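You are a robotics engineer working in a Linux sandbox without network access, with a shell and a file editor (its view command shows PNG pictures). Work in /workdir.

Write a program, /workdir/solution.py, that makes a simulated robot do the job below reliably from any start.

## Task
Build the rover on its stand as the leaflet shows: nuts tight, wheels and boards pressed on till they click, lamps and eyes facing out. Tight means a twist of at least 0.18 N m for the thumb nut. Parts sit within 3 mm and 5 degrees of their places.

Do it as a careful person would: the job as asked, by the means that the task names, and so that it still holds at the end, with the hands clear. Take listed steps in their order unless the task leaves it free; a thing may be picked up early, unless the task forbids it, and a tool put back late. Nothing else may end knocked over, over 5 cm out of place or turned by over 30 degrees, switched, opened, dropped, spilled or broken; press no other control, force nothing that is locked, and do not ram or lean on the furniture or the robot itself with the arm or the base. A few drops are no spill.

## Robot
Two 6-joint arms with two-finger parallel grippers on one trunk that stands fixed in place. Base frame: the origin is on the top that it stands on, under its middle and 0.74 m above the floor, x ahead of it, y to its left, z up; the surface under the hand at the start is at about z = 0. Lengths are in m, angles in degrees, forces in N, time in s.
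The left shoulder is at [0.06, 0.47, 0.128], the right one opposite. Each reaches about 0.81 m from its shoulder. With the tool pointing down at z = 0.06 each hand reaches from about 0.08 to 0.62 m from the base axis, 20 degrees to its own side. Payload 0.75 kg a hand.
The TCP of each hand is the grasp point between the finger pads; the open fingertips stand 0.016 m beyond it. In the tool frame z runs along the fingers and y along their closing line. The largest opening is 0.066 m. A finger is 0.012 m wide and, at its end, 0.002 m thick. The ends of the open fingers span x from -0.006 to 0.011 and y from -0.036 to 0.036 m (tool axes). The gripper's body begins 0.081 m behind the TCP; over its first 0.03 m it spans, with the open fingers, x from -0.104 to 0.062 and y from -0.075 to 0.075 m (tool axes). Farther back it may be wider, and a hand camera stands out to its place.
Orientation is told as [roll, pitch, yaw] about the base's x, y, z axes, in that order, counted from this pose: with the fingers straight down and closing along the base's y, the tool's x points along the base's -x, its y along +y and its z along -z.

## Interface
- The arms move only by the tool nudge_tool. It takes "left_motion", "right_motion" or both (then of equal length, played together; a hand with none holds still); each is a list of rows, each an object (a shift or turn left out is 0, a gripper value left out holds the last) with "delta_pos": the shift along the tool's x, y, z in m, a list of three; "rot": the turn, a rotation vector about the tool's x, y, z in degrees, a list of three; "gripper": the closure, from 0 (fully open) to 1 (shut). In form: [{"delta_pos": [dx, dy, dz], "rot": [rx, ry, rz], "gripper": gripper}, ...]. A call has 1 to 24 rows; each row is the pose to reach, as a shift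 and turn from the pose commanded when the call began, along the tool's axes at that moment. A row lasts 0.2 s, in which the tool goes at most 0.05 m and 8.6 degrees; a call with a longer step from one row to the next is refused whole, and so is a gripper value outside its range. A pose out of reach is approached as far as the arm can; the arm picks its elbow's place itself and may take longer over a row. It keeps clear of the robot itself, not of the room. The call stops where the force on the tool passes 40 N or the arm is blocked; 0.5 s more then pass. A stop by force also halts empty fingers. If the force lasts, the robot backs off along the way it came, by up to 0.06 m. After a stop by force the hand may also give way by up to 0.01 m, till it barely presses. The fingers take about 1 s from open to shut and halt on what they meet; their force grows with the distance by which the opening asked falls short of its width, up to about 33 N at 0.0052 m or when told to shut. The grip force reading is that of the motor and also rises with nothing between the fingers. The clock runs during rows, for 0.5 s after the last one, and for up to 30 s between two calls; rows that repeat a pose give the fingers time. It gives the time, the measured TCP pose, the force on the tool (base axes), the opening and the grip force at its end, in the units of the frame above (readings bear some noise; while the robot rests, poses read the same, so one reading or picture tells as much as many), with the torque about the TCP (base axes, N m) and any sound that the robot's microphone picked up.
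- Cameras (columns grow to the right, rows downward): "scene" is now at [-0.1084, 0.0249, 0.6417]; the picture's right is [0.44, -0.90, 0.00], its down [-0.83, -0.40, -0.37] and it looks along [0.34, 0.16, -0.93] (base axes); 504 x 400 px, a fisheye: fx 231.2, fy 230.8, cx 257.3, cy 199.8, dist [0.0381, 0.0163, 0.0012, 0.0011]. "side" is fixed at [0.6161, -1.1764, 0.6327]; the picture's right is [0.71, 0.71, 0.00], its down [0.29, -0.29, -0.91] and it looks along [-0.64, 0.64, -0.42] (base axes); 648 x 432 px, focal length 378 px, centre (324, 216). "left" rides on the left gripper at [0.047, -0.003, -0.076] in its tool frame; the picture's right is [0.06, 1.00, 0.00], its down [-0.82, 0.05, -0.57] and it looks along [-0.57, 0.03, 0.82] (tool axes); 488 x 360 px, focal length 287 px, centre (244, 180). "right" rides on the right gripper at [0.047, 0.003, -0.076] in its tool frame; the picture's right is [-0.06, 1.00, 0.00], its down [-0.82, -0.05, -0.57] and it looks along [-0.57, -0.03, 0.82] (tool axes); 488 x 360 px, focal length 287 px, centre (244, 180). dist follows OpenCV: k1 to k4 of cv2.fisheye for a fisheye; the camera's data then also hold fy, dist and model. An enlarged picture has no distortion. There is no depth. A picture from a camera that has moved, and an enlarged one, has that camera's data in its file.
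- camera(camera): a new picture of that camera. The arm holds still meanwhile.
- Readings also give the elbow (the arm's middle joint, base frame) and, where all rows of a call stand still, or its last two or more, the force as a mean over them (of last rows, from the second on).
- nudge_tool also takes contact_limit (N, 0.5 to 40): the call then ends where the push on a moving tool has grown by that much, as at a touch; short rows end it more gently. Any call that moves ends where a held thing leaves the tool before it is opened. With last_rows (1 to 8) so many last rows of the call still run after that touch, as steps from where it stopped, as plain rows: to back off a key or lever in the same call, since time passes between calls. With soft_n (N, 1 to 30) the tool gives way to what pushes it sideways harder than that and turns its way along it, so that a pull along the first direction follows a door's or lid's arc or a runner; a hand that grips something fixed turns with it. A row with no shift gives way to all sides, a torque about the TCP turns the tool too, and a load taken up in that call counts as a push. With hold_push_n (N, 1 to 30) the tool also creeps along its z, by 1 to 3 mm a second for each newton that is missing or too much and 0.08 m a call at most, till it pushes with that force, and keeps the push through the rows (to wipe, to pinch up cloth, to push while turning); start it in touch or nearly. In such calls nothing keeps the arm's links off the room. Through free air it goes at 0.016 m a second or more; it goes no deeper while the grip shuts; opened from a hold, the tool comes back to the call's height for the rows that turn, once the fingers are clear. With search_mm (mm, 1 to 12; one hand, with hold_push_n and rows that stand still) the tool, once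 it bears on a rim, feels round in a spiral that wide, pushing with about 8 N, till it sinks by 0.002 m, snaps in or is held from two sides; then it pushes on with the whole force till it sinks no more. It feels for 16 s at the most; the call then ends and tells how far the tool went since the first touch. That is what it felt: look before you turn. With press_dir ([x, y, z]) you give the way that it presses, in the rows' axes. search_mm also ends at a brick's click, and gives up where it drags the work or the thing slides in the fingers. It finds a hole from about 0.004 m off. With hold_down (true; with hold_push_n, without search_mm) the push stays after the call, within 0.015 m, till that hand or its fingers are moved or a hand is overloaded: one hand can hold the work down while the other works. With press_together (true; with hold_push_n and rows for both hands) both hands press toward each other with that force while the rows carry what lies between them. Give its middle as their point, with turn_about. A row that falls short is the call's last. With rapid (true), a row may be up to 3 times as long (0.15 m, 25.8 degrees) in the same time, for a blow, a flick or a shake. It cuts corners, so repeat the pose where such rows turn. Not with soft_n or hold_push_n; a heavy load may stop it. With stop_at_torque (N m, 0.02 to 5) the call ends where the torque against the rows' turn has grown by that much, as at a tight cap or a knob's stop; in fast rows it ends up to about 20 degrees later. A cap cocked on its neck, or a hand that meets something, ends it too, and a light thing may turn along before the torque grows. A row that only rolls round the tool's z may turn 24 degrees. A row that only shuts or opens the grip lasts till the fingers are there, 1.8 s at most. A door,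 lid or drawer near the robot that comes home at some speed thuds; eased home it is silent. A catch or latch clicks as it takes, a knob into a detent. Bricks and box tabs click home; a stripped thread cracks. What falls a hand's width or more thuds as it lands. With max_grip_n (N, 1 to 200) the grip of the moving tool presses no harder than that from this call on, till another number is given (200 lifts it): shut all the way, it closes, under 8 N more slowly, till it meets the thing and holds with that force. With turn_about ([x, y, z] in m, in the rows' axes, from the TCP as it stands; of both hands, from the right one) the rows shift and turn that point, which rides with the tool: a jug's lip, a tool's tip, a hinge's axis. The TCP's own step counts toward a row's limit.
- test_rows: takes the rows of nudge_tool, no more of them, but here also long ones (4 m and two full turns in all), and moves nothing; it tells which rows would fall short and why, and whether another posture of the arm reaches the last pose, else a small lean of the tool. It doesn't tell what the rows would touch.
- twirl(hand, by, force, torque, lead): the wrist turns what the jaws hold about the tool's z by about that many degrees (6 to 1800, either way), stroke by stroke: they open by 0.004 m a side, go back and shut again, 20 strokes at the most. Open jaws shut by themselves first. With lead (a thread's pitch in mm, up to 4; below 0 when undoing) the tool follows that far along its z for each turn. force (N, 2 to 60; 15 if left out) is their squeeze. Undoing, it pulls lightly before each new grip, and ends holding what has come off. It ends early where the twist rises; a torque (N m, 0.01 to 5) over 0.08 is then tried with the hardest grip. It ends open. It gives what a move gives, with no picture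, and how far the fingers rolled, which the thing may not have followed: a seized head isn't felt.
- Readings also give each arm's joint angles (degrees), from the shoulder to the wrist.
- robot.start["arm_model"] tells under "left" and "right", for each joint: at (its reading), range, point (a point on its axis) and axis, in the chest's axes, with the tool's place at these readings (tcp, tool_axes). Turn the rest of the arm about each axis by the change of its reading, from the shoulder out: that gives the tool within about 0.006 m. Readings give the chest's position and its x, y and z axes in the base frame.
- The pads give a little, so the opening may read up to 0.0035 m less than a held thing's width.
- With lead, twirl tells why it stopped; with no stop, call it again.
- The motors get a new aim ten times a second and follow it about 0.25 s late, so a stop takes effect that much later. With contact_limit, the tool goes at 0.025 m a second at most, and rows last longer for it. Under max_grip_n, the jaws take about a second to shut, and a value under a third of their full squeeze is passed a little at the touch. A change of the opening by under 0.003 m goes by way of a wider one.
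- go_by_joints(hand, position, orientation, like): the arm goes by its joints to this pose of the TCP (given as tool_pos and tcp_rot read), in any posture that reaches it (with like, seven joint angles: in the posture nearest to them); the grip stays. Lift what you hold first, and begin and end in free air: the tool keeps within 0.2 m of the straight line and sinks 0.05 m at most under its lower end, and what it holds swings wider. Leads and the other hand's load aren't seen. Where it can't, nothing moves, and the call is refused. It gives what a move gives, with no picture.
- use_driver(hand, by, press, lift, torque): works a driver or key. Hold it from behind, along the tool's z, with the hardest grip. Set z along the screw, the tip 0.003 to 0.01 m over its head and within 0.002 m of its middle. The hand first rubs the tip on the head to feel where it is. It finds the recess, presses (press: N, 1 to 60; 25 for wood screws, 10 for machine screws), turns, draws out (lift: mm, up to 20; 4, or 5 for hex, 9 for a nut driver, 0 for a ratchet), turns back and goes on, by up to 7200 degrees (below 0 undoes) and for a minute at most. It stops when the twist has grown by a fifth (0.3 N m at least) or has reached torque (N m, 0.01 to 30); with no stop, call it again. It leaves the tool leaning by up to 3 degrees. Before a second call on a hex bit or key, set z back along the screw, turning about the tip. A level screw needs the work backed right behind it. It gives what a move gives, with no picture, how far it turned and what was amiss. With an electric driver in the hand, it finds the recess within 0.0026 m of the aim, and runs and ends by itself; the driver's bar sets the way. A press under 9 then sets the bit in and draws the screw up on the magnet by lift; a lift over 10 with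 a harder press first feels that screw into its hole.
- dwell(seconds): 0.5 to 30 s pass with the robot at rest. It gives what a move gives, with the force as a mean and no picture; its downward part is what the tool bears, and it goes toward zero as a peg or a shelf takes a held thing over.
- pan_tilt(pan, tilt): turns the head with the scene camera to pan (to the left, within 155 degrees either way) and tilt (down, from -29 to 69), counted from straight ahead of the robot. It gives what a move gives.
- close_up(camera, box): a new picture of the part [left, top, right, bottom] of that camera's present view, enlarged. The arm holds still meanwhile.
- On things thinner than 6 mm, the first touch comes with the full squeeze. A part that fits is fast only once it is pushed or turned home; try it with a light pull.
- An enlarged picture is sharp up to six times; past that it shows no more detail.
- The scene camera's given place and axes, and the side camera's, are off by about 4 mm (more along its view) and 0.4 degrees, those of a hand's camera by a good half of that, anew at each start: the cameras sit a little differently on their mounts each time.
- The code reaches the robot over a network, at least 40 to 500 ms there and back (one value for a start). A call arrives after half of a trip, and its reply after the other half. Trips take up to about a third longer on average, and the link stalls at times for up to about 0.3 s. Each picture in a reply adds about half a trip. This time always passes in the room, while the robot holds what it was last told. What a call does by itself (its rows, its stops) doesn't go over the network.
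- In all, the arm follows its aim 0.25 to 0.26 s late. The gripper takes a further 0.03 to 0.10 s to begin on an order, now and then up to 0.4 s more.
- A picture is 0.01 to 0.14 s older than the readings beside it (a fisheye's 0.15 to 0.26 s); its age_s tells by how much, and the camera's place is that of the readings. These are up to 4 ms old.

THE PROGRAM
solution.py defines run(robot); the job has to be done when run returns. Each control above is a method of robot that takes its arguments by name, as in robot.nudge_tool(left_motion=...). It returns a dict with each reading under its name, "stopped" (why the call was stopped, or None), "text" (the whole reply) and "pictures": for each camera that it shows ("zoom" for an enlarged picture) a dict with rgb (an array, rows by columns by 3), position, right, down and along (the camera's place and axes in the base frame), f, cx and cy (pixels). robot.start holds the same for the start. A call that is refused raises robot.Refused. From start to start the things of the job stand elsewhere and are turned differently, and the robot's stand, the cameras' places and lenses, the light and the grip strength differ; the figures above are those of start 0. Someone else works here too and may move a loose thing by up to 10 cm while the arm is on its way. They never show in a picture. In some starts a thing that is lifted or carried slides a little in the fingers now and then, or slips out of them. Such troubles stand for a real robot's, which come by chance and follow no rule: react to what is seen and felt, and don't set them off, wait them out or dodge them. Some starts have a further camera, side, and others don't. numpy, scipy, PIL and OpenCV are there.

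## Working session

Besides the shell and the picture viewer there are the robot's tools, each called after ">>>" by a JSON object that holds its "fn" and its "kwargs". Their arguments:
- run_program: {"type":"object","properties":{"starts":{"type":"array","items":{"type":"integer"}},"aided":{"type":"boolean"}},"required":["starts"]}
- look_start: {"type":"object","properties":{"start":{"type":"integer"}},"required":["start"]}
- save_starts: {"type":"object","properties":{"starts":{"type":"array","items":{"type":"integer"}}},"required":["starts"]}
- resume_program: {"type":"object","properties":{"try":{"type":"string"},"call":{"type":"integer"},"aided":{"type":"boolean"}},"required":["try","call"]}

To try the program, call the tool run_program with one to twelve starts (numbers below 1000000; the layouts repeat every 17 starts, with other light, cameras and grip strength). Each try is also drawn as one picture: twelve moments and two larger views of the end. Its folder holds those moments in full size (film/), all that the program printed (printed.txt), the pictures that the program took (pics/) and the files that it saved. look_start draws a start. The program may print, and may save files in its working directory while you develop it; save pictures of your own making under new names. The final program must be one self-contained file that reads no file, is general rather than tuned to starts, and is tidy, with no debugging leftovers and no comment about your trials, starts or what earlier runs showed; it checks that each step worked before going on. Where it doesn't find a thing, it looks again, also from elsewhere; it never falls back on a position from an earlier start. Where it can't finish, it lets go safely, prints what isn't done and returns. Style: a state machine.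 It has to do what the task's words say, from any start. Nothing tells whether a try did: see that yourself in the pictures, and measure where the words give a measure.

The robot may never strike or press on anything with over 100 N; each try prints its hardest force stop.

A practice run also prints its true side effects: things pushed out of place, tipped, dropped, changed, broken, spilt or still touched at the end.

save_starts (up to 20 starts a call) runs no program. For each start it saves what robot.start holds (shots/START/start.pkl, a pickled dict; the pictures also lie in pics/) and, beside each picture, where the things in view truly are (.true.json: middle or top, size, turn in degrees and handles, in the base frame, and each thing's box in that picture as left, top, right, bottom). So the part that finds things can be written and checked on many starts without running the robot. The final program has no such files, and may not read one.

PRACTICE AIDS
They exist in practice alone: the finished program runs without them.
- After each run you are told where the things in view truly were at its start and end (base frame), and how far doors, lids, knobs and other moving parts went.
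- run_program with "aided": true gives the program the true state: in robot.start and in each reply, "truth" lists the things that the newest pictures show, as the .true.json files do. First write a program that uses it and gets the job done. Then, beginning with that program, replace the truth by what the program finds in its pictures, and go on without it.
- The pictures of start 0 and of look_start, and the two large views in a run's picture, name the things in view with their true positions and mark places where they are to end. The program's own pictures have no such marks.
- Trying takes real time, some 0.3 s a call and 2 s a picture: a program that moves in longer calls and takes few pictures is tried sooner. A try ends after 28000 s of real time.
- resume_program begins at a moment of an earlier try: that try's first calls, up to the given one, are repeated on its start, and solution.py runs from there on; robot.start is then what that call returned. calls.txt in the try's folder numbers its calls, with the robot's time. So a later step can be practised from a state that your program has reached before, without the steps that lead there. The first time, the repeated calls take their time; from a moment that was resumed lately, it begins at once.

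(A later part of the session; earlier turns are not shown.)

```bash
cd /workdir && cat src/a_geometry.py src/b_shapes.py src/c_kit.py
```

```text
import copy
import re
from dataclasses import dataclass, replace
from itertools import product
from operator import itemgetter

import cv2
import numpy as np
from scipy.spatial import ConvexHull
from scipy.spatial.transform import Rotation


# ---------------------------------------------------------------- geometry
# Lengths are in mm and angles in degrees; a pose is a 4 x 4 matrix.

def shift(x=0.0, y=0.0, z=0.0):
    pose = np.eye(4)
    pose[:3, 3] = x, y, z
    return pose


def turn(x=0.0, y=0.0, z=0.0):
    """The pose that turns by a rotation vector."""
    pose = np.eye(4)
    pose[:3, :3] = cv2.Rodrigues(np.radians([x, y, z]).astype(float))[0]
    return pose


def pivot(point, rotation):
    """The pose that turns by a rotation vector about a point."""
    return shift(*point) @ turn(*rotation) @ shift(*-np.asarray(point))


def twist(six):
    return shift(*six[:3]) @ turn(*six[3:])


def untwist(pose):
    return np.r_[pose[:3, 3], Rotation.from_matrix(pose[:3, :3]).as_rotvec(degrees=True)]


def inv(pose):
    out = np.eye(4)
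    out[:3, :3] = pose[:3, :3].T
    out[:3, 3] = -pose[:3, :3].T @ pose[:3, 3]
    return out


def rigid(axes, origin):
    """The pose nearest to these axes (columns) at this origin."""
    u, _, vt = np.linalg.svd(axes)
    pose = shift(*origin)
    pose[:3, :3] = u @ vt
    return pose


def carry(pose, points):
    return np.asarray(points, float) @ pose[:3, :3].T + pose[:3, 3]


def unit(vectors):
    return vectors / (np.linalg.norm(vectors, axis=-1, keepdims=True) + 1e-12)


def dot(a, b):
    return np.einsum('...i,...i->...', a, b)


def norm(vector):
    return float(np.linalg.norm(vector))


def wrap(angle, period=360.0):
    return (angle + period / 2) % period - period / 2


def heading(pose):
    return float(np.degrees(np.arctan2(pose[1, 0], pose[0, 0])))


def lean(pose):
    return float(np.degrees(np.arccos(np.clip(pose[2, 2], -1, 1))))


# ---------------------------------------------------------------- shapes

def spread(length, spacing):
    """Places from 0 to 1, evenly along a length."""
    count = int(round(length / spacing))
    return (np.arange(count) + 0.5) / max(count, 1)


class Solid:
    """A box, or a cylinder along `axis` in that box, with rounded edges."""

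    def __init__(self, x, y, z, colour, rounding=0.0, weight=1.0, axis=None):
        self.lo, self.hi = np.sort(np.array([x, y, z], float), axis=1).T
        self.colour, self.rounding, self.weight, self.axis = colour, rounding, weight, axis

    def edges(self, spacing):
        """Rows of place in the box (0 to 1), tangent, both face normals, and a flank flag."""
        size, eye, rows = self.hi - self.lo, np.eye(3), []
        for a in range(3) if self.axis is None else [self.axis]:
            along, b, c = eye[a], eye[(a + 1) % 3], eye[(a + 2) % 3]
            if self.axis is None:
                rows += [np.r_[s * along + i * b + j * c, along, (2 * i - 1) * b, (2 * j - 1) * c, 0]
                         for i in (0, 1) for j in (0, 1) for s in spread(size[a], spacing)]
                continue
            rows += [np.r_[s * along + (b + c) / 2, side * along, b, c, 1]
                     for side in (-1, 1) for s in spread(size[a], spacing)]
            for s in spread(max(np.pi * size[(a + 1) % 3], 14 * spacing), spacing):
                out = np.cos(2 * np.pi * s) * b + np.sin(2 * np.pi * s) * c
                rows += [np.r_[i * along + (b + c + out) / 2, np.cross(along, out), out, (2 * i - 1) * along, 0]
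                         for i in (0, 1)]
        return np.array(rows).reshape(-1, 13)

    def hit(self, origin, rays):
        """Distance along each unit ray to the solid, infinite where it misses."""
        near, far = np.zeros(len(rays)), np.full(len(rays), np.inf)
        for a in range(3) if self.axis is None else [self.axis]:
            t0, t1 = (self.lo[a] - origin[a]) / rays[:, a], (self.hi[a] - origin[a]) / rays[:, a]
            near, far = np.maximum(near, np.minimum(t0, t1)), np.minimum(far, np.maximum(t0, t1))
        if self.axis is not None:
            across = [(self.axis + 1) % 3, (self.axis + 2) % 3]
            o, d = (origin - (self.lo + self.hi) / 2)[across], rays[:, across]
            a, b = dot(d, d), d @ o
            gap = b * b - a * (o @ o - (self.hi - self.lo)[across[0]] ** 2 / 4)
            root = np.sqrt(np.maximum(gap, 0))
            near = np.maximum(near, (-b - root) / a)
            far = np.where(gap > 0, np.minimum(far, (-b + root) / a), -1)
        return np.where(near < far, near, np.inf)

    def distance(self, points):
        """About how far outside each point lies."""
        beyond = np.maximum(self.lo - points, points - self.hi)
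        if self.axis is not None:
            across = [(self.axis + 1) % 3, (self.axis + 2) % 3]
            radial = np.linalg.norm((points - (self.lo + self.hi) / 2)[:, across], axis=1)
            beyond[:, across] = (radial - (self.hi - self.lo)[across[0]] / 2)[:, None]
        return beyond.max(1)


class Hull:
    """A convex solid given by its corners."""

    def __init__(self, corners, colour, weight=1.0):
        self.hull = ConvexHull(np.array(corners, float))
        self.lo, self.hi = self.hull.min_bound, self.hull.max_bound
        self.planes = np.unique(self.hull.equations.round(5), axis=0)
        self.colour, self.rounding, self.weight = colour, 0.0, weight

    def edges(self, spacing):
        hull, rows = self.hull, []
        for face, others in enumerate(hull.neighbors):
            for corner, other in enumerate(others):
                normals = hull.equations[[face, other], :3]
                if other > face and dot(*normals) < 0.95:
                    a, b = hull.points[np.delete(hull.simplices[face], corner)]
                    rows += [np.r_[(a + s * (b - a) - self.lo) / (self.hi - self.lo), unit(b - a), normals.ravel(), 0]
                             for s in spread(norm(b - a), spacing)]
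        return np.array(rows).reshape(-1, 13)

    def hit(self, origin, rays):
        slope = rays @ self.planes[:, :3].T + 1e-12
        t = -(self.planes[:, :3] @ origin + self.planes[:, 3]) / slope
        near, far = np.where(slope < 0, t, 0).max(1), np.where(slope > 0, t, np.inf).min(1)
        return np.where(np.maximum(near, 0) < far, near, np.inf)

    def distance(self, points):
        return (points @ self.planes[:, :3].T + self.planes[:, 3]).max(1)


class Shape:
    """A thing made of solids, with points spread along their edges."""

    def __init__(self, *solids, spacing=2.0):
        self.solids, self.spacing = solids, spacing
        self.lo = np.min([s.lo for s in solids], axis=0)
        self.hi = np.max([s.hi for s in solids], axis=0)
        self.middle, self.size = (self.lo + self.hi) / 2, norm(self.hi - self.lo)
        parts = [s.edges(spacing if s.weight else 4 * spacing) for s in solids]
        self.owner = np.repeat(np.arange(len(solids)), [len(p) for p in parts])
        rows = np.vstack(parts)
        self.place, self.tangent, self.face1, self.face2 = np.split(rows[:, :12], 4, axis=1)
        self.flank = rows[:, 12] > 0
        lo, hi = (np.array([getattr(s, end) for s in solids])[self.owner] for end in ('lo', 'hi'))
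        self.corner = lo + self.place * (hi - lo)
        self.radius = dot(hi - lo, np.abs(self.face1)) / 2 * self.flank
        self.rounding = np.array([s.rounding for s in solids])[self.owner] * ~self.flank
        self.weight = np.array([s.weight for s in solids])[self.owner]

    def box(self):
        return np.array([[x, y, z] for x in (self.lo[0], self.hi[0]) for y in (self.lo[1], self.hi[1])
                         for z in (self.lo[2], self.hi[2])])

    def resting_poses(self):
        """The ways to lie on level ground with the middle over the origin, upright first."""
        planes, poses = ConvexHull(self.corner - self.middle).equations, []
        for down in np.array([[0, 0, -1], [0, 0, 1], [1, 0, 0], [-1, 0, 0], [0, 1, 0], [0, -1, 0]]):
            for _ in range(4):
                *down, depth = planes[np.argmin(planes[:, :3] @ down / planes[:, 3])]
            tilt = Rotation.align_vectors([[0, 0, -1]], [down])[0].as_rotvec(degrees=True)
            poses.append(shift(z=-depth) @ turn(*tilt) @ shift(*-self.middle))
        return poses

    def distance(self, points, most):
        """How far the nearest of the points lies outside, up to `most`."""
        points = points[np.all((points > self.lo - most) & (points < self.hi + most), axis=1)]
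        return min(solid.distance(points).min(initial=most) for solid in self.solids) if len(points) else most

    def gap(self, other, pose, most=5.0):
        """The room between this shape and another that has `pose` in this one's frame."""
        corners = carry(pose, other.box())
        if np.any(corners.min(0) > self.hi + most) or np.any(corners.max(0) < self.lo - most):
            return most
        return min(self.distance(carry(pose, other.corner), most), other.distance(carry(inv(pose), self.corner), most))

    def outline(self, eye):
        """For each edge point as seen from `eye`: its sharp and its rounded place, the way
        out of the solid across the line of sight, and how well it can be measured."""
        sight = unit(self.corner - eye)
        out = unit(np.cross(self.tangent, sight))
        both = self.face1 + self.face2
        cos1, cos2 = -dot(self.face1, sight), -dot(self.face2, sight)
        crease = (np.minimum(cos1, cos2) > 0) & ~self.flank
        out *= np.where(self.flank | (dot(out, both) > 0), 1, -1)[:, None]
        sharp = self.corner + out * self.radius[:, None]
        bulge = np.where(crease[:, None], both * 0.707, out)
        point = sharp + self.rounding[:, None] * (bulge - both)
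        weight = self.weight * np.where(crease, 0.5 / (1 + (self.rounding / 0.4) ** 2), 1)
        weight = weight * (self.flank | (np.maximum(cos1, cos2) > 0))
        return sharp, point, out, weight


class Body:
    """A frame in the tree of poses, with a shape or without."""

    def __init__(self, name, parent=None, local=None, shape=None):
        self.name, self.parent, self.shape = name, parent, shape
        self.local = np.eye(4) if local is None else local

    @property
    def pose(self):
        return self.local if self.parent is None else self.parent.pose @ self.local

    @pose.setter
    def pose(self, pose):
        pose = pose if self.parent is None else inv(self.parent.pose) @ pose
        self.local = rigid(pose[:3, :3], pose[:3, 3])

    @property
    def middle(self):
        return carry(self.pose, self.shape.middle)

    @property
    def corners(self):
        return carry(self.pose, self.shape.box())

    def attach(self, parent):
        pose, self.parent = self.pose, parent
        self.pose = pose

    def rides_on(self, other):
        return self is other or (self.parent is not None and self.parent.rides_on(other))


# ---------------------------------------------------------------- the kit
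# A part's frame lies in the middle of its underside; x points to the rover's rear.

BLACK, GREY, STEEL, WOOD = (35, 32, 30), (125, 118, 110), (140, 134, 128), (190, 160, 115)
ORANGE, YELLOW, WHITE, GREEN = (180, 80, 30), (190, 145, 20), (190, 175, 155), (35, 85, 40)
BLUE, PURPLE, TEAL, RED, ANY = (45, 70, 140), (90, 45, 115), (45, 95, 115), (160, 35, 28), (np.nan,) * 3
TRAY_FLOOR = 4.0
LARGE = 120.0  # a part of this size fills a hand's picture


def span(half, middle=0.0):
    return middle - half, middle + half


def rod(x, y, radius, z, colour, **more):
    return Solid(span(radius, x), span(radius, y), z, colour, axis=2, **more)


def axle(x, z, radius, y, colour, **more):
    return Solid(span(radius, x), y, span(radius, z), colour, axis=1, **more)


def hole(x, y, radius, z):
    return rod(x, y, radius, (z - 0.05, z + 0.02), ANY, weight=0.5)


def finger_shape(side):
    def level(z, bulge=0.0):
        inner, outer = 0.078 * z, min(1.55 + 0.41 * z, 25)
        return [(x, side * y, z) for x, y in ((-5.05 - 0.36 * z - bulge / 4, inner), (5.05 + 0.315 * z, inner),
                                              (-5.05 - 0.21 * z - bulge, outer), (5.05 + 0.19 * z, outer))]

    return Shape(Hull(level(0) + level(32), BLACK), Hull(level(32) + level(48), BLACK, 0),
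                 Hull(level(48) + level(63, 11) + level(75, 11), BLACK, 0), spacing=1.0)


def stand_shape():
    return Shape(Solid(span(72), span(52), (0, 7.6), STEEL, 0.6), Solid(span(52), span(24), (7.6, 31), STEEL, 0.9),
                 *(rod(42 * s, -13 * s, 3, (31, 39), ANY, rounding=1.5) for s in (1, -1)))


def chassis_shape():
    solids = [Solid((-68, 74), span(24), (0, 3), BLACK, 0.3), Solid((-26.7, 44.5), span(43), (0, 3), BLACK, 0.3)]
    solids.append(rod(-60, 0, 8, (-16, 0), WHITE, weight=0))
    for s in (1, -1):
        outer, inner, across = span(0.05, 42.9 * s), span(0.05, 18.2 * s), (18.2 * s, 43 * s)
        low = (((-24.6, 42.3), outer, 10.3), ((-24.6, 42.3), inner, 10.3), ((-26.7, -24.6), across, 12.3),
               ((42.3, 44.5), across, 12.3), (span(0.05, 31.4 * s), span(17), 8))
        tall = (((-23, -16), outer), ((-8, -0.8), outer), ((-23, -0.8), inner))
        solids += [Solid(x, y, (3, z), BLACK, weight=0.5) for x, y, z in low]
        solids += [Solid(x, y, (10.3, 18.2), BLACK, weight=0.5) for x, y in tall]
        solids += [rod(54 * s, 0, 2.85, (3, 51), ANY, rounding=1.5), hole(42 * s, -13 * s, 3.6, 3)]
    return Shape(*solids)


def deck_shape():
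    solids = [Solid((-83, 70), span(30), (0, 3), ORANGE, 0.4), Solid(span(20), span(3), (3, 8.8), ORANGE, 0.8, 0.3)]
    walls = [(span(0.05, x), span(24.6), 10.1) for x in (-82.6, -69.1)]
    for s in (1, -1):
        walls += [(span(28.2), span(0.05, y * s), 7.6) for y in (18.9, 29.9)]
        walls += [(span(0.05, x), (18.9 * s, 29.9 * s), 7.6) for x in span(28.2)]
        walls.append(((-82.6, -69.1), span(0.05, 24.6 * s), 10.1))
        solids.append(hole(54 * s, 0, 3.5, 3))
    return Shape(*solids, *(Solid(x, y, (3, z), ORANGE, weight=0.4) for x, y, z in walls))


def motor_shape(side):
    return Shape(Solid((-31.9, 5), span(9.4), (0, 22), YELLOW, 1.5),
                 axle(-21, 11.2, 2.6, (9.4 * side, 21.1 * side), WHITE, rounding=0.8),
                 Solid((5, 11.8), span(8.2), span(10.8, 11.2), WHITE, 1.5, 0.5),
                 Solid((11.8, 27), span(8), span(10, 11.2), ANY, 4, 0),
                 Solid((27, 31.6), span(6.9), span(9.2, 11.2), BLACK, 2, 0.5), spacing=1.5)


def wheel_shape():
    """The wheel's frame lies in its middle; the hub points along y."""
    return Shape(axle(0, 0, 29.8, span(4.6), BLACK, rounding=1), axle(0, 0, 5.6, (4.6, 13.2), BLACK),
                 axle(0, 0, 2.8, (13.15, 13.22), ANY, weight=0.5), axle(0, 0, 7, (-4.8, -4.6), YELLOW), spacing=1.5)


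def computer_shape():
    vents = [Solid(span(0.6, x), (0, 10.9), (10.95, 11.02), BLACK, weight=0.3) for x in range(-18, 19, 4)]
    return Shape(Solid(span(29.8), span(14.8), (0, 11), WHITE, 1.2), Solid(span(20), (-11.2, -6.9), (11, 15.3), BLACK, 1),
                 *vents, spacing=1.5)


def green_board_shape():
    return Shape(Solid(span(30), span(15), (8.3, 9.8), GREEN, 0.3),
                 Solid(span(28.9), (9.35, 14.8), (0, 8.3), BLACK), Solid(span(28.9), (-14.8, -3.9), (0, 8.3), BLACK),
                 Solid(span(1.65, -18), span(7), (9.8, 14.7), BLACK, 1),
                 Solid(span(2.45, 18), span(5), (9.8, 14.7), BLACK, 1),
                 Solid(span(3.9), span(3.5, 4), (9.8, 10.8), BLACK, weight=0.5),
                 Solid(span(3), span(2, -8), (9.8, 10.8), BLACK, weight=0.5), spacing=1.5)


def small_board_shape(colour, chip):
    return Shape(Solid(span(8), span(10.95), (9.5, 11), colour, 0.3), Solid(span(7.85), span(10.85), (0, 9.5), BLACK),
                 chip, spacing=1.0)


def light_bar_shape():
    """The lamps face along -x."""
    lamps = [Solid((-3.6, -3), span(2.45, y), span(2.45, 10.9), WHITE, weight=0.5) for y in (-18, -6, 6, 18)]
    return Shape(Solid(span(3), span(25.8), (0, 17), WHITE, 1), Solid((-3.05, -2.5), span(24), (6.9, 15), BLACK),
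                 *lamps, spacing=1.5)


def range_finder_shape():
    """The eyes face along -x."""
    eyes = [Solid((-11, -4), span(7.4, y), span(7.4, 17.7), ANY, axis=0, weight=0.5) for y in (-12, 12)]
    return Shape(Solid(span(4), span(21.9), (0, 26.9), RED, 1), *eyes, spacing=1.5)


def tray_shape(x, y, holders=()):
    rims = [Solid((x[0] + 10, x[1] - 10), side, (0, 12), GREY, 1, 0.3) for side in ((y[0], y[0] + 3), (y[1] - 3, y[1]))]
    rims += [Solid(side, (y[0] + 10, y[1] - 10), (0, 12), GREY, 1, 0.3) for side in ((x[0], x[0] + 3), (x[1] - 3, x[1]))]
    return Shape(Solid(x, y, (0, TRAY_FLOOR), GREY, weight=0), *rims,
                 *(Solid(hx, hy, (TRAY_FLOOR, top), GREY) for hx, hy, top in holders), spacing=4.0)


GRIPPER_BODY = Shape(Solid((-59, 62), span(80), (93, 130), BLACK), Solid((62, 107), span(35), (93, 130), BLACK), spacing=12.0)
BATTERY = Shape(Solid(span(28.9), span(16.9), (0, 29.9), TEAL, 2))
SPACER = Shape(rod(0, 0, 8.03, (0, 34), WHITE), hole(0, 0, 3.4, 34), spacing=1.0)
NUT = Shape(rod(0, 0, 12.67, (4, 14), BLACK), rod(0, 0, 7, (0, 4), BLACK, weight=0), hole(0, 0, 3.3, 14), spacing=1.0)
BLUE_BOARD = small_board_shape(BLUE, Solid(span(2.9), span(2.9), (11, 12), BLACK, weight=0.5))
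PURPLE_BOARD = small_board_shape(PURPLE, Solid(span(4.7), span(5.8), (11, 13.3), ANY, 0.3))

# How the kit is packed: each tray's shape, and its parts with their shapes and places.
PACKING = {
    'frame tray': (tray_shape((-198.1, 96.2), (-157.3, 67.1)), {
        'chassis': (chassis_shape(), shift(-3, 0, 21.7)),
        'deck': (deck_shape(), shift(5, -103, 13.7)),
        'battery': (BATTERY, shift(-143, 17, 4)),
        'front nut': (NUT, shift(-119, -61, 4)),
        'rear nut': (NUT, shift(-119, -113, 4)),
        'front spacer': (SPACER, shift(-167, -61, 4)),
        'rear spacer': (SPACER, shift(-167, -113, 4))}),
    'electronics tray': (tray_shape((-152.5, 142.2), (-183, 40.4), (
        (span(22, 87.1), span(7, -145.2), 12), (span(22, -2.7), span(7, -136.3), 12),
        (span(4.2, -118), span(27.6, -24), 8.8), (span(4.2, -118), span(27.6, -114), 8.8),
        (span(5.6, -66.8), span(23.2, -124), 10.1))), {
        'right motor': (motor_shape(-1), shift(88, -3.5, 4)),
        'left motor': (motor_shape(1), shift(88, -77.5, 4)),
        'right wheel': (wheel_shape(), shift(87.1, -145.2, 34)),
        'left wheel': (wheel_shape(), shift(-2.7, -136.3, 34) @ turn(z=180)),
        'computer': (computer_shape(), shift(0, 0, 4)),
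        'green board': (green_board_shape(), shift(0, -67, 4)),
        'blue board': (BLUE_BOARD, shift(-70, 4, 4)),
        'purple board': (PURPLE_BOARD, shift(-70, -52, 4)),
        'right light bar': (light_bar_shape(), shift(-118, -114, 4)),
        'left light bar': (light_bar_shape(), shift(-118, -24, 4)),
        'range finder': (range_finder_shape(), shift(-66.8, -124, 4))}),
}
```

```bash
cd /workdir && cat src/d_vision.py src/f_bench.py
```

```text
# ---------------------------------------------------------------- vision

class View:
    """A pinhole picture taken by the camera `camera`, which is a Body."""

    def __init__(self, picture, camera):
        self.rgb, self.f, self.camera = picture['rgb'], picture['f'], camera
        self.centre = np.array([picture['cx'], picture['cy']]) - 0.5
        self.smooth = cv2.GaussianBlur(self.rgb.astype(np.float32), (0, 0), 0.8)

    def project(self, points):
        seen = carry(inv(self.camera.pose), points)
        depth = np.maximum(seen[..., 2:], 1.0)
        return self.f * seen[..., :2] / depth + self.centre, seen

    def contains(self, pixels, margin):
        return np.all((pixels > margin) & (pixels < np.array(self.rgb.shape[1::-1]) - 1 - margin), axis=-1)

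    def sample(self, pixels, image=None):
        return cv2.remap(self.smooth if image is None else image, pixels.astype(np.float32), None,
                         cv2.INTER_LINEAR, borderMode=cv2.BORDER_REPLICATE)


def cast(scene, origin, rays):
    """The nearest solid along each ray: distance, body index, solid index and colour."""
    depth = np.full(len(rays), np.inf)
    which, solid_of = np.full(len(rays), -1), np.full(len(rays), -1)
    colour = np.full((len(rays), 3), np.nan)
    for index, body in enumerate(scene):
        back = inv(body.pose)
        eye, way = carry(back, origin), rays @ back[:3, :3].T + 1e-9
        near = np.flatnonzero(Solid(*zip(body.shape.lo, body.shape.hi), None).hit(eye, way) < depth)
        if not len(near):
            continue
        hits = np.array([solid.hit(eye, way[near]) for solid in body.shape.solids])
        first, distance = hits.argmin(0), hits.min(0)
        closer = distance < depth[near]
        near, first = near[closer], first[closer]
        depth[near], which[near], solid_of[near] = distance[closer], index, first
        colour[near] = np.array([solid.colour for solid in body.shape.solids], float)[first]
    return depth, which, solid_of, colour


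class Edges:
    """The edge points of `bodies` that a view should show, and the edges found near them."""

    def __init__(self, view, bodies, scene, gap=5.0):
        self.view, self.bodies = view, bodies
        eye, rows = view.camera.pose[:3, 3], []
        for index, body in enumerate(bodies):
            shape, pose = body.shape, body.pose
            sharp, point, out, weight = shape.outline(carry(inv(pose), eye))
            pixels, seen = view.project(carry(pose, point))
            share = np.minimum(1, shape.spacing * view.f / np.maximum(seen[:, 2], 1) / gap)
            chosen = (np.arange(len(point)) * 0.618034) % 1 < share
            k = np.flatnonzero(chosen & (weight > 0.03) & (seen[:, 2] > 20) & view.contains(pixels, 3))
            rows.append(np.c_[point[k], carry(pose, sharp[k]), out[k] @ pose[:3, :3].T,
                              shape.tangent[k] @ pose[:3, :3].T, weight[k], k, shape.owner[k],
                              np.full(len(k), index), np.full(len(k), scene.index(body))])
        rows = np.vstack(rows)
        sharp, out, owner, own = rows[:, 3:6], rows[:, 6:9], rows[:, 14], rows[:, 16]
        distance = np.linalg.norm(sharp - eye, axis=1)
        aside = np.maximum(0.2, 0.9 * distance / view.f)
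        rays = unit(np.vstack([sharp - out * aside[:, None], sharp + out * aside[:, None]]) - eye)
        depth, which, solid, colour = (np.stack(np.split(a, 2)) for a in cast(scene, eye, rays))
        mine = (which == own) & (solid == owner)
        depth = np.minimum(depth, 1e4)
        hidden = (~mine & (depth < distance - 1.0 - 4 * aside)).any(0)
        step = np.nan_to_num(colour[1] - colour[0])
        alike = (colour[0] == colour[1]).all(1)
        seam = alike & ~mine.all(0) & (np.abs(depth[0] - depth[1]) < 1.0 + 4 * aside)
        keep = mine.any(0) & ~hidden & ~seam
        rows, step, alike = rows[keep], step[keep], alike[keep]
        self.points, self.index, self.body = rows[:, :3], rows[:, 13].astype(int), rows[:, 15].astype(int)
        self.clear = np.linalg.norm(step, axis=1) > 45
        self.step = unit(step)
        self.weight = rows[:, 12] * np.where(self.clear, 1.0, np.where(alike, 0.3, 0.5))
        self.pixels, seen = view.project(self.world())
        along = unit(view.project(self.world() + 0.1 * rows[:, 9:12])[0] - self.pixels)
        outward = view.project(self.world() + 0.1 * rows[:, 6:9])[0] - self.pixels
        self.normal = along[:, ::-1] * [1, -1]
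        self.normal *= np.sign(dot(self.normal, outward))[:, None]
        self.along, self.scale = along, view.f / seen[:, 2]

    def __len__(self):
        return len(self.points)

    def world(self):
        poses = np.array([body.pose for body in self.bodies])[self.body]
        return np.einsum('nij,nj->ni', poses[:, :3, :3], self.points) + poses[:, :3, 3]

    def contrast(self, slope, level):
        """How much a colour slope across each edge point is like the one expected there."""
        size = np.linalg.norm(slope, axis=-1)
        agree = dot(slope, self.step[:, None]) / (size + 1e-6)
        size = size * np.where(self.clear[:, None], np.clip(0.4 + agree, 0.05, 1), 1)
        ratio = (size / (3.0 + 0.045 * level)) ** 2
        return size, ratio / (1 + ratio)

    def seek(self, reach):
        """Keep the best few edges within `reach` pixels of each point, along its normal."""
        steps = np.arange(-reach - 2, reach + 3)
        line = self.pixels[:, None] + steps[None, :, None] * self.normal[:, None]
        profile = sum(self.view.sample(line + s * self.along[:, None]) for s in (-1.5, 0, 1.5)) / 3
        size, strength = self.contrast((profile[:, 2:] - profile[:, :-2]) / 2, profile[:, 1:-1].mean(-1))
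        before, here, after = size[:, :-2], size[:, 1:-1], size[:, 2:]
        around = cv2.dilate(size.astype(np.float32), np.ones((1, 7), np.uint8))[:, 1:-1]
        peaks = strength[:, 1:-1] * ((here > before) & (here >= after)) * here / (around + 1e-6)
        peaks *= self.view.contains(line[:, 2:-2], 1)
        place = steps[2:-2] + np.clip((after - before) / (2 * (2 * here - before - after) + 1e-6), -0.5, 0.5)
        best = np.argsort(-peaks, axis=1)[:, :4]
        self.found, self.strength = (np.take_along_axis(a, best, axis=1) for a in (place, peaks))

    def misses(self, width):
        """Each point's distance to its likeliest edge in pixels, and the belief in that edge."""
        pixels, seen = self.view.project(self.world())
        miss = self.found - dot(pixels - self.pixels, self.normal)[:, None]
        width = np.maximum(width, 0.2 * self.scale)[:, None]
        belief = self.strength / (1 + (miss / width) ** 2) ** 2
        best = belief.argmax(1)[:, None]
        return np.take_along_axis(miss, best, 1)[:, 0], np.take_along_axis(belief, best, 1)[:, 0], seen

    def slopes(self, seen):
        """How each point moves across its edge in the picture as it moves in the room."""
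        across = np.c_[self.normal, -dot(self.normal, seen[:, :2]) / seen[:, 2]] * self.view.f / seen[:, 2:]
        return across @ self.view.camera.pose[:3, :3].T

    def trust(self, belief, width, worth):
        return self.weight * belief / ((0.6 ** 2 + (0.25 * self.scale) ** 2) / worth + (0.3 * width) ** 2)

    def slide(self, reach):
        """The shift of all points within `reach` pixels that meets most edges, and its score."""
        pitch = max(1.5, reach / 14)
        image = cv2.GaussianBlur(self.view.smooth, (0, 0), 0.6 * pitch)
        grid = np.arange(-reach, reach + 0.1, pitch)
        shifts = np.stack(np.meshgrid(grid, grid), axis=-1).reshape(-1, 2)
        at, half = (self.pixels[:, None] + shifts).astype(np.float32), 0.6 * pitch * self.normal[:, None]
        outer, inner = self.view.sample(at + half, image), self.view.sample(at - half, image)
        strength = self.contrast((outer - inner) / 3, (outer[..., 1] + inner[..., 1]) / 2)[1]
        score = self.weight @ strength / self.weight.sum() * (1 - 0.1 * dot(shifts, shifts) / reach ** 2)
        return shifts[score.argmax()], score.max()


class Fit:
    """Moves the bodies in `free` till the edges of `bodies` lie on those in the views.

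    `free` gives each movable body's doubt along and about its own axes. `reaches` are the
    search ranges of the rounds in pixels; `slide` is that of a first rough shift."""

    MOST_POINTS = 50  # points on one edge share their errors, so many are worth no more than this

    def __init__(self, views, bodies, scene, free, reaches=(10, 4), slide=0):
        self.free = list(free)
        self.first = [body.local for body in self.free]
        self.stiffness = 1 / np.maximum(np.concatenate([free[body] for body in self.free]), 1e-4) ** 2
        for count, reach in enumerate(reaches):
            self.edges = [edges for edges in (Edges(view, bodies, scene) for view in views) if len(edges)]
            for edges in self.edges:
                if slide and not count:
                    sparse = Edges(edges.view, bodies, scene, gap=max(5, len(edges) / 40))
                    edges.pixels = edges.pixels + (sparse if len(sparse) else edges).slide(slide)[0]
                edges.seek(reach)
            if slide and not count:
                self.step(None)
            for width in np.geomspace(reach * 0.7, max(1.0, reach / 6), 6):
                self.step(width)

    def step(self, width):
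        gone = np.concatenate([untwist(inv(first) @ body.local) for body, first in zip(self.free, self.first)])
        normal, pull = np.diag(self.stiffness), -self.stiffness * gone
        worth = 1 / (1 + sum(edges.weight.sum() for edges in self.edges) / self.MOST_POINTS)
        for edges in self.edges:
            miss, belief, seen = edges.misses(width or 1)
            if width is None:
                miss, belief = dot(edges.pixels - edges.view.project(edges.world())[0], edges.normal), 0.01
            rows, trust = self.jacobian(edges, seen), edges.trust(belief, width or 10, worth)
            normal, pull = normal + rows.T @ (rows * trust[:, None]), pull + rows.T @ (trust * miss)
        self.covariance = np.linalg.inv(normal)
        for body, change in zip(self.free, (self.covariance @ pull).reshape(-1, 6)):
            body.local = body.local @ twist(change)

    def jacobian(self, edges, seen):
        slope, points, columns = edges.slopes(seen), edges.world(), []
        for body in self.free:
            sign = np.array([b.rides_on(body) for b in edges.bodies], float) - edges.view.camera.rides_on(body)
            pose = body.pose
            local = slope @ pose[:3, :3] * sign[edges.body, None]
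            columns += [local, np.radians(np.cross(carry(inv(pose), points), local))]
        return np.hstack(columns)

    def match(self, bodies=None):
        """The share of the bodies' edge points that lie on edges, and how many were in sight."""
        met = total = 0.0
        for edges in self.edges:
            weight = edges.weight * np.array([bodies is None or body in bodies for body in edges.bodies])[edges.body]
            met, total = met + weight @ np.minimum(1, 2 * edges.misses(2.0)[1]), total + weight.sum()
        return met / max(total, 1e-6), total


# ---------------------------------------------------------------- the bench

FLAT = np.array([1, 1, 0, 0, 0, 1.0])  # the ways in which a resting thing can move


def fisheye_pixel(picture, point):
    x, y, z = carry(inv(camera_pose(picture)), point)
    angle = np.arctan2(np.hypot(x, y), z)
    radius = angle * (1 + picture['dist'] @ angle ** np.array([2, 4, 6, 8])) / np.hypot(x, y)
    return np.array([picture['cx'] + picture['f'] * radius * x, picture['cy'] + picture['fy'] * radius * y])


def grid(x, y, z, pitch):
    xs, ys = np.meshgrid(np.arange(*x, float(pitch)), np.arange(*y, float(pitch)), indexing='ij')
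    return np.stack([xs, ys, np.full_like(xs, z)], axis=-1)


def grown(mask, by):
    return cv2.dilate(mask.astype(np.uint8), np.ones((2 * by + 1,) * 2, np.uint8)) > 0


def tints(image):
    """Brightness and two colour differences, which count for more."""
    return image.astype(np.float32) @ np.array([[0.33, 1, 0.75], [0.33, -1, 0.75], [0.33, 0, -1.5]], np.float32)


class Chart:
    """Pictures taken from one place, drawn as a map of a level plane."""

    def __init__(self, views, x, y, height, pitch):
        self.eye, self.height, self.pitch = views[0].camera.pose[:3, 3], height, pitch
        self.points = grid(x, y, height, pitch)
        self.image, best = np.zeros(self.points.shape) + WOOD, np.full(self.points.shape[:2], np.inf)
        for view in views:
            pixels = view.project(self.points)[0]
            off_centre = np.abs(pixels - view.centre).max(-1)
            better = view.contains(pixels, 0) & (off_centre < best)
            blurred = cv2.GaussianBlur(view.smooth, (0, 0), 0.4 * pitch)
            self.image[better], best[better] = view.sample(pixels, blurred)[better], off_centre[better]

    def paint(self, bodies, points):
        """Which points of the plane the bodies cover, and with what colour."""
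        _, which, _, colour = cast(bodies, self.eye, unit(points.reshape(-1, 3) - self.eye))
        return (which >= 0).reshape(points.shape[:2]), np.nan_to_num(colour, nan=120).reshape(points.shape)

    def blank(self, bodies):
        """Paint things that are already found out of the map."""
        inside = grown(self.paint(bodies, self.points)[0], 2)
        ring = grown(inside, 4) & ~inside
        if ring.any():
            self.image[inside] = np.median(self.image[ring], axis=0)

    def match(self, bodies, ground):
        """How much the bodies look like the map at best, and the shift that takes them there."""
        corners = np.vstack([body.corners for body in bodies]) - self.eye
        corners = self.eye + corners * (self.height - self.eye[2]) / corners[:, 2:]
        points = grid(*zip(corners.min(0)[:2] - 4 * self.pitch, corners.max(0)[:2] + 4 * self.pitch), self.height, self.pitch)
        points = points[:len(self.points), :self.points.shape[1]]
        covered, colour = self.paint(bodies, points)
        portrait = cv2.GaussianBlur(tints(np.where(covered[..., None], colour, ground)), (0, 0), 0.7)
        score = cv2.matchTemplate(tints(self.image), portrait, cv2.TM_CCOEFF_NORMED, mask=grown(covered, 3).astype(np.uint8))
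        score = np.where(score < 1, score, 0)
        return score.max(), shift(*self.points[np.unravel_index(score.argmax(), score.shape)] - points[0, 0])


class Bench:
    """What stands where, as the cameras tell it."""

    AREA = (-140, 420), (-520, 520)

    def __init__(self, link, arms):
        self.link, self.arms = link, arms
        self.table = Body('table', shape=Shape(Solid((-200, 600), (-600, 600), (-200, 0), WOOD, weight=0), spacing=50))
        self.head = Body('scene')
        self.stand = Body('stand', shape=stand_shape())
        self.trays, self.parts = [], []
        for name, (shape, parts) in PACKING.items():
            self.trays.append(Body(name, shape=shape))
            self.parts += [Body(key, self.trays[-1], place, form) for key, (form, place) in parts.items()]
        self.sites = [*self.trays, self.stand]
        self.things = [*self.sites, *self.parts]
        self.named = {thing.name: thing for thing in self.things}

    def group(self, base):
        return [thing for thing in self.things if thing.rides_on(base)]

    def site_of(self, thing):
        return next(site for site in self.sites if thing.rides_on(site))

    def site_near(self, point):
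        return min(self.sites, key=lambda site: site.shape.distance(carry(inv(site.pose), [point]), 1e3))

    def packed(self, part):
        """Where a part lay in its tray."""
        return next(self.named[tray].pose @ parts[part.name][1] for tray, (_, parts) in PACKING.items() if part.name in parts)

    def top(self, site):
        return max(thing.corners[:, 2].max() for thing in self.group(site))

    def ground(self, spot):
        """The height of the table or of a tray's floor."""
        return TRAY_FLOOR * any(tray.shape.distance(carry(inv(tray.pose), [[*spot, 1]]), 1) < 0 for tray in self.trays)

    def scene(self):
        return [self.table, *self.things, *(finger for arm in self.arms for finger in arm.fingers)]

    # How far a step has got

    def seat(self, step):
        return self.named[step.base].pose @ step.seat

    def way(self, step):
        return self.named[step.base].pose[:3, :3] @ step.way

    def short(self, step):
        """How far the part still has to go."""
        return dot((self.seat(step) - self.named[step.part].pose)[:3, 3], self.way(step))

    def is_within(self, step, short):
        """Whether the part is in line with its seat, turned as it should be, and at most this far short of it."""
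        seat, pose, way = self.seat(step), self.named[step.part].pose, self.way(step)
        turns = np.array([untwist(pose @ like @ inv(seat))[3:] for like in step.likes])
        turned = np.linalg.norm(np.cross(turns, way) if step.is_round else turns, axis=1).min()
        return turned < 4.5 and norm(np.cross((pose - seat)[:3, 3], way)) < 2.5 and -3 < self.short(step) < short

    def is_entered(self, step):
        return self.is_within(step, max(2.5, step.entry - 2.5))

    def is_home(self, step):
        return self.is_within(step, 2.5)

    # From the head

    def overview(self, points=((120, 270, 0), (120, 0, 0), (120, -270, 0))):
        """Enlarged pictures from the head around points, and the head's pose as it is told."""
        wide = self.link.call('camera', camera='scene')['pictures']['scene']
        views = []
        for point in points:
            middle = np.clip(fisheye_pixel(wide, point), 66, np.array(wide['rgb'].shape[1::-1]) - 66)
            box = [int(v) for v in (*(middle - 66), *(middle + 66))]
            picture = self.link.call('close_up', camera='scene', box=box)['pictures']['zoom']
            views.append(View(picture, Body('zoom', self.head, inv(camera_pose(wide)) @ camera_pose(picture))))
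        return views, camera_pose(wide)

    def sweep(self, site, chart, most):
        """Shift a site, and turn it by up to `most`, to where it looks most like the map."""
        for angles in np.arange(-most, most, 9), np.arange(-6, 7, 2):
            first, tried = site.pose, []
            for angle in angles:
                site.pose = first @ turn(z=angle)
                score, move = chart.match(self.group(site), WOOD)
                tried.append((score, move @ site.pose))
            site.pose = max(tried, key=itemgetter(0))[1]

    def survey(self):
        """Find both trays and the stand. Tells whether all three are sure."""
        views, self.head.pose = self.overview()
        chart = Chart(views, *self.AREA, 8, 4)
        for site in self.sites:
            site.pose = shift(*np.mean(self.AREA, axis=1))
            self.sweep(site, chart, 90 if site is self.stand else 180)
            chart.blank(self.group(site))
            Fit(views, self.group(site), [self.table, *self.group(site)], {site: FLAT * 5}, (8, 4))
        free = {self.head: [4, 4, 6, 0.4, 0.4, 0.4], **{site: FLAT * 50 for site in self.sites}}
        fit = Fit(views, self.things, [self.table, *self.things], free, (5, 3))
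        return all(fit.match(self.group(site))[0] > 0.45 for site in self.sites)

    def refind(self, site):
        """Find a tray or the stand anew. Tells whether it is sure."""
        views = self.overview()[0]
        chart, before = Chart(views, *self.AREA, 8, 4), site.pose
        for other in self.sites:
            if other is not site:
                chart.blank(self.group(other))
        self.sweep(site, chart, 45)
        fit = self.locate(self.overview([site.middle])[0], self.group(site), site, FLAT * 5,
                          [np.eye(4), inv(site.pose) @ before], 10)
        if fit.match()[0] < 0.45:
            site.pose = before
            return False
        for arm in self.arms:
            if site in arm.sites:
                arm.sites[site].unsettle(site.pose[:3, 3], 3, 1)
        return True

    # From a hand

    def views(self, arm, part=None):
        """A picture from a hand's camera, and an enlarged one of a small part."""
        wide = self.link.call('camera', camera=arm.side)['pictures'][arm.side]
        views = [View(wide, arm.camera)]
        if part is not None and part.shape.size < LARGE:
            size = 2 * views[0].centre + 1
            half = size / (5.2 if part.shape.size < 45 else 3.8)
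            middle = np.clip(views[0].project(part.middle)[0], half, size - half)
            box = [int(v) for v in (*(middle - half), *(middle + half))]
            picture = self.link.call('close_up', camera=arm.side, box=box)['pictures']['zoom']
            views.append(View(picture, Body('zoom', arm.camera, inv(camera_pose(wide)) @ camera_pose(picture))))
        return views

    def locate(self, views, bodies, mover, doubt, guesses=(np.eye(4),), slide=0):
        """Fit `mover` from each guess in turn till one is good, and keep the best."""
        first, scene, tried = mover.local, self.scene(), []
        for guess in guesses:
            mover.local = first @ guess
            fit = Fit(views[:1], bodies, scene, {mover: doubt}, (12, 6, 4) if slide > 20 else (6, 4), slide)
            tried.append((fit.match()[0], mover.local))
            if tried[-1][0] > 0.72:
                break
        mover.local = max(tried, key=itemgetter(0))[1]
        return Fit(views, bodies, scene, {mover: doubt}, (5, 3))

    def locate_part(self, views, part, usual, unusual=None):
        """Correct where a part is within the usual doubt, unless the unusual one does much better.
        A doubt holds for the pads that hold the part, or else for level axes through its middle.
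        Gives the share of the part's edges that were met."""
        base = mover = part.parent
        if all(base is not arm.pads for arm in self.arms):
            mover = Body('middle', local=shift(*part.middle))
        part.attach(mover)
        first, tried = mover.local, []
        for doubt, slide, handicap in (usual, 8, 0), (unusual, 22, 0.1):
            if doubt is not None and not (tried and tried[0][0] > 0.88):
                mover.local = first
                share = self.locate(views, [part], mover, doubt, slide=slide).match()[0]
                tried.append((share - handicap, share, mover.local))
        _, share, mover.local = max(tried, key=itemgetter(0))
        part.attach(base)
        return share

    def locate_hand(self, arm, views, but=None):
        """Correct where a hand is from what its camera sees of its site. Tells whether the
        site looks as it should, leaving one part out."""
        doubt = 1.3 * arm.calibration.doubt(arm.joints) + [0.3, 0.3, 0.1, 0.03, 0.03, 0.1]
        guesses = [twist(doubt * [0, 0, up, 0, 0, about]) for up in (0, 0.6, -0.6) for about in (0, 0.8, -0.8)]
        sure, group = doubt[:3].max() < 1.5, self.group(arm.site)
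        fit = self.locate(views, group, arm.hand, doubt, guesses[:1] if sure else guesses,
                          0 if sure else np.clip(4 * doubt[:3].max(), 10, 50))
        share, seen = fit.match([thing for thing in group if thing is not but])
        good = max(share, fit.match()[0]) > 0.5
        if good:
            arm.calibration.learn(arm.joints, arm.hand.pose, 2 * fit.covariance)
        arm.note(arm.reply)
        return good or seen < 40

    def locate_camera(self, arm):
        """Correct how a camera sits on its hand from the open fingers. Tells whether they were seen."""
        arm.set_opening(Arm.OPEN + 0.15)
        views = self.views(arm, Body('gap', arm.hand, shape=Shape(Solid(span(5), span(Arm.OPEN / 2), span(5), ANY))))
        Fit(views[:1], arm.fingers, arm.fingers, {arm.camera: [3, 3, 3, 0.01, 0.01, 0.2]}, (14, 8, 4), slide=20)
        return Fit(views, arm.fingers, arm.fingers, {arm.camera: [3, 3, 3, 0.05, 0.05, 0.2]}, (6, 4, 3)).match()[0] > 0.6

    # Lost parts

    def candidates(self, part, views, centre, radius, pitch):
        """Scored poses in which a part may lie within a radius of a point, the likeliest first."""
        reach = radius + 0.75 * part.shape.size
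        chart = Chart(views, span(reach, centre[0]), span(reach, centre[1]), centre[2], pitch)
        others = [thing for thing in (self.table, *self.things) if thing is not part]
        for other in self.parts:
            if other is not part and (not other.rides_on(self.stand) or other.shape.size == part.shape.size):
                chart.blank([other])
        found = []
        for rest in part.shape.resting_poses():
            rough = []
            for angle, ground in product(range(0, 360, 12), (GREY, WOOD)):
                part.pose = turn(z=angle) @ rest
                part.pose = shift(*centre - part.middle) @ part.pose
                score, move = chart.match([part], ground)
                rough.append((score, move @ part.pose))
            for score, pose in distinct(rough, part.shape, 12, 50)[:5]:
                part.pose = pose
                ray = unit(part.middle - chart.eye)
                ground = chart.eye[2] + ray[2] * min(cast(others, chart.eye, ray[None])[0][0], -chart.eye[2] / ray[2])
                part.pose = shift(*ray * (ground + carry(rest, part.shape.middle)[2] - part.middle[2]) / ray[2]) @ pose
                share = self.locate_part(views, part, [4, 4, 0.7, 1, 1, 8], [4, 4, 5, 12, 12, 8])
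                found.append((share * np.sqrt(max(score, 0)) + 0.03 * (lean(rest) < 30), part.pose))
        return distinct(found, part.shape, 20, 360)

    # Room

    def room(self, arm, pose, opening, but):
        """The room that a hand would have at a pose, leaving out a part and what rides on it."""
        pieces = [(arm.hand.shape, pose)]
        pieces += [(finger.shape, pose @ shift(y=s * opening / 2)) for finger, s in zip(arm.fingers, (1, -1))]
        return min(thing.shape.gap(shape, inv(thing.pose) @ place)
                   for thing in (self.table, *self.things) if not thing.rides_on(but) for shape, place in pieces)

    def is_free(self, part, pose):
        """Whether a part could be set down at a pose."""
        return all(thing.shape.gap(part.shape, inv(thing.pose) @ shift(z=3) @ pose) > 2.5
                   for thing in self.things if thing is not part)

    def travel_height(self, arm, goal):
        """How high the fingertips must go to pass over all things on the way to a pose."""
        way = np.linspace(arm.hand.pose[:2, 3], goal[:2, 3], 12)
        top, hang = 0.0, 0.0
        for thing in (arm.hand, *self.things):
            corners = thing.corners
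            if thing.rides_on(arm.hand):
                there = carry(goal @ inv(arm.hand.pose), corners)
                below = max(arm.hand.pose[2, 3] - corners[:, 2].min(), goal[2, 3] - there[:, 2].min())
                hang = max(hang, below + 0.1 * thing.shape.size)
            elif np.linalg.norm(way[:, None] - corners[:, :2], axis=-1).min() < 110:
                top = max(top, corners[:, 2].max())
        return top + hang + 20


def distinct(scored, shape, apart, turned):
    """Scored poses of a shape, best first, without those that are much like a better one."""
    kept = []
    for score, pose in sorted(scored, key=itemgetter(0), reverse=True):
        if all(norm(carry(pose - other, shape.middle)) > apart or norm(untwist(inv(other) @ pose)[3:]) > turned
               for _, other in kept):
            kept.append((score, pose))
    return kept
```

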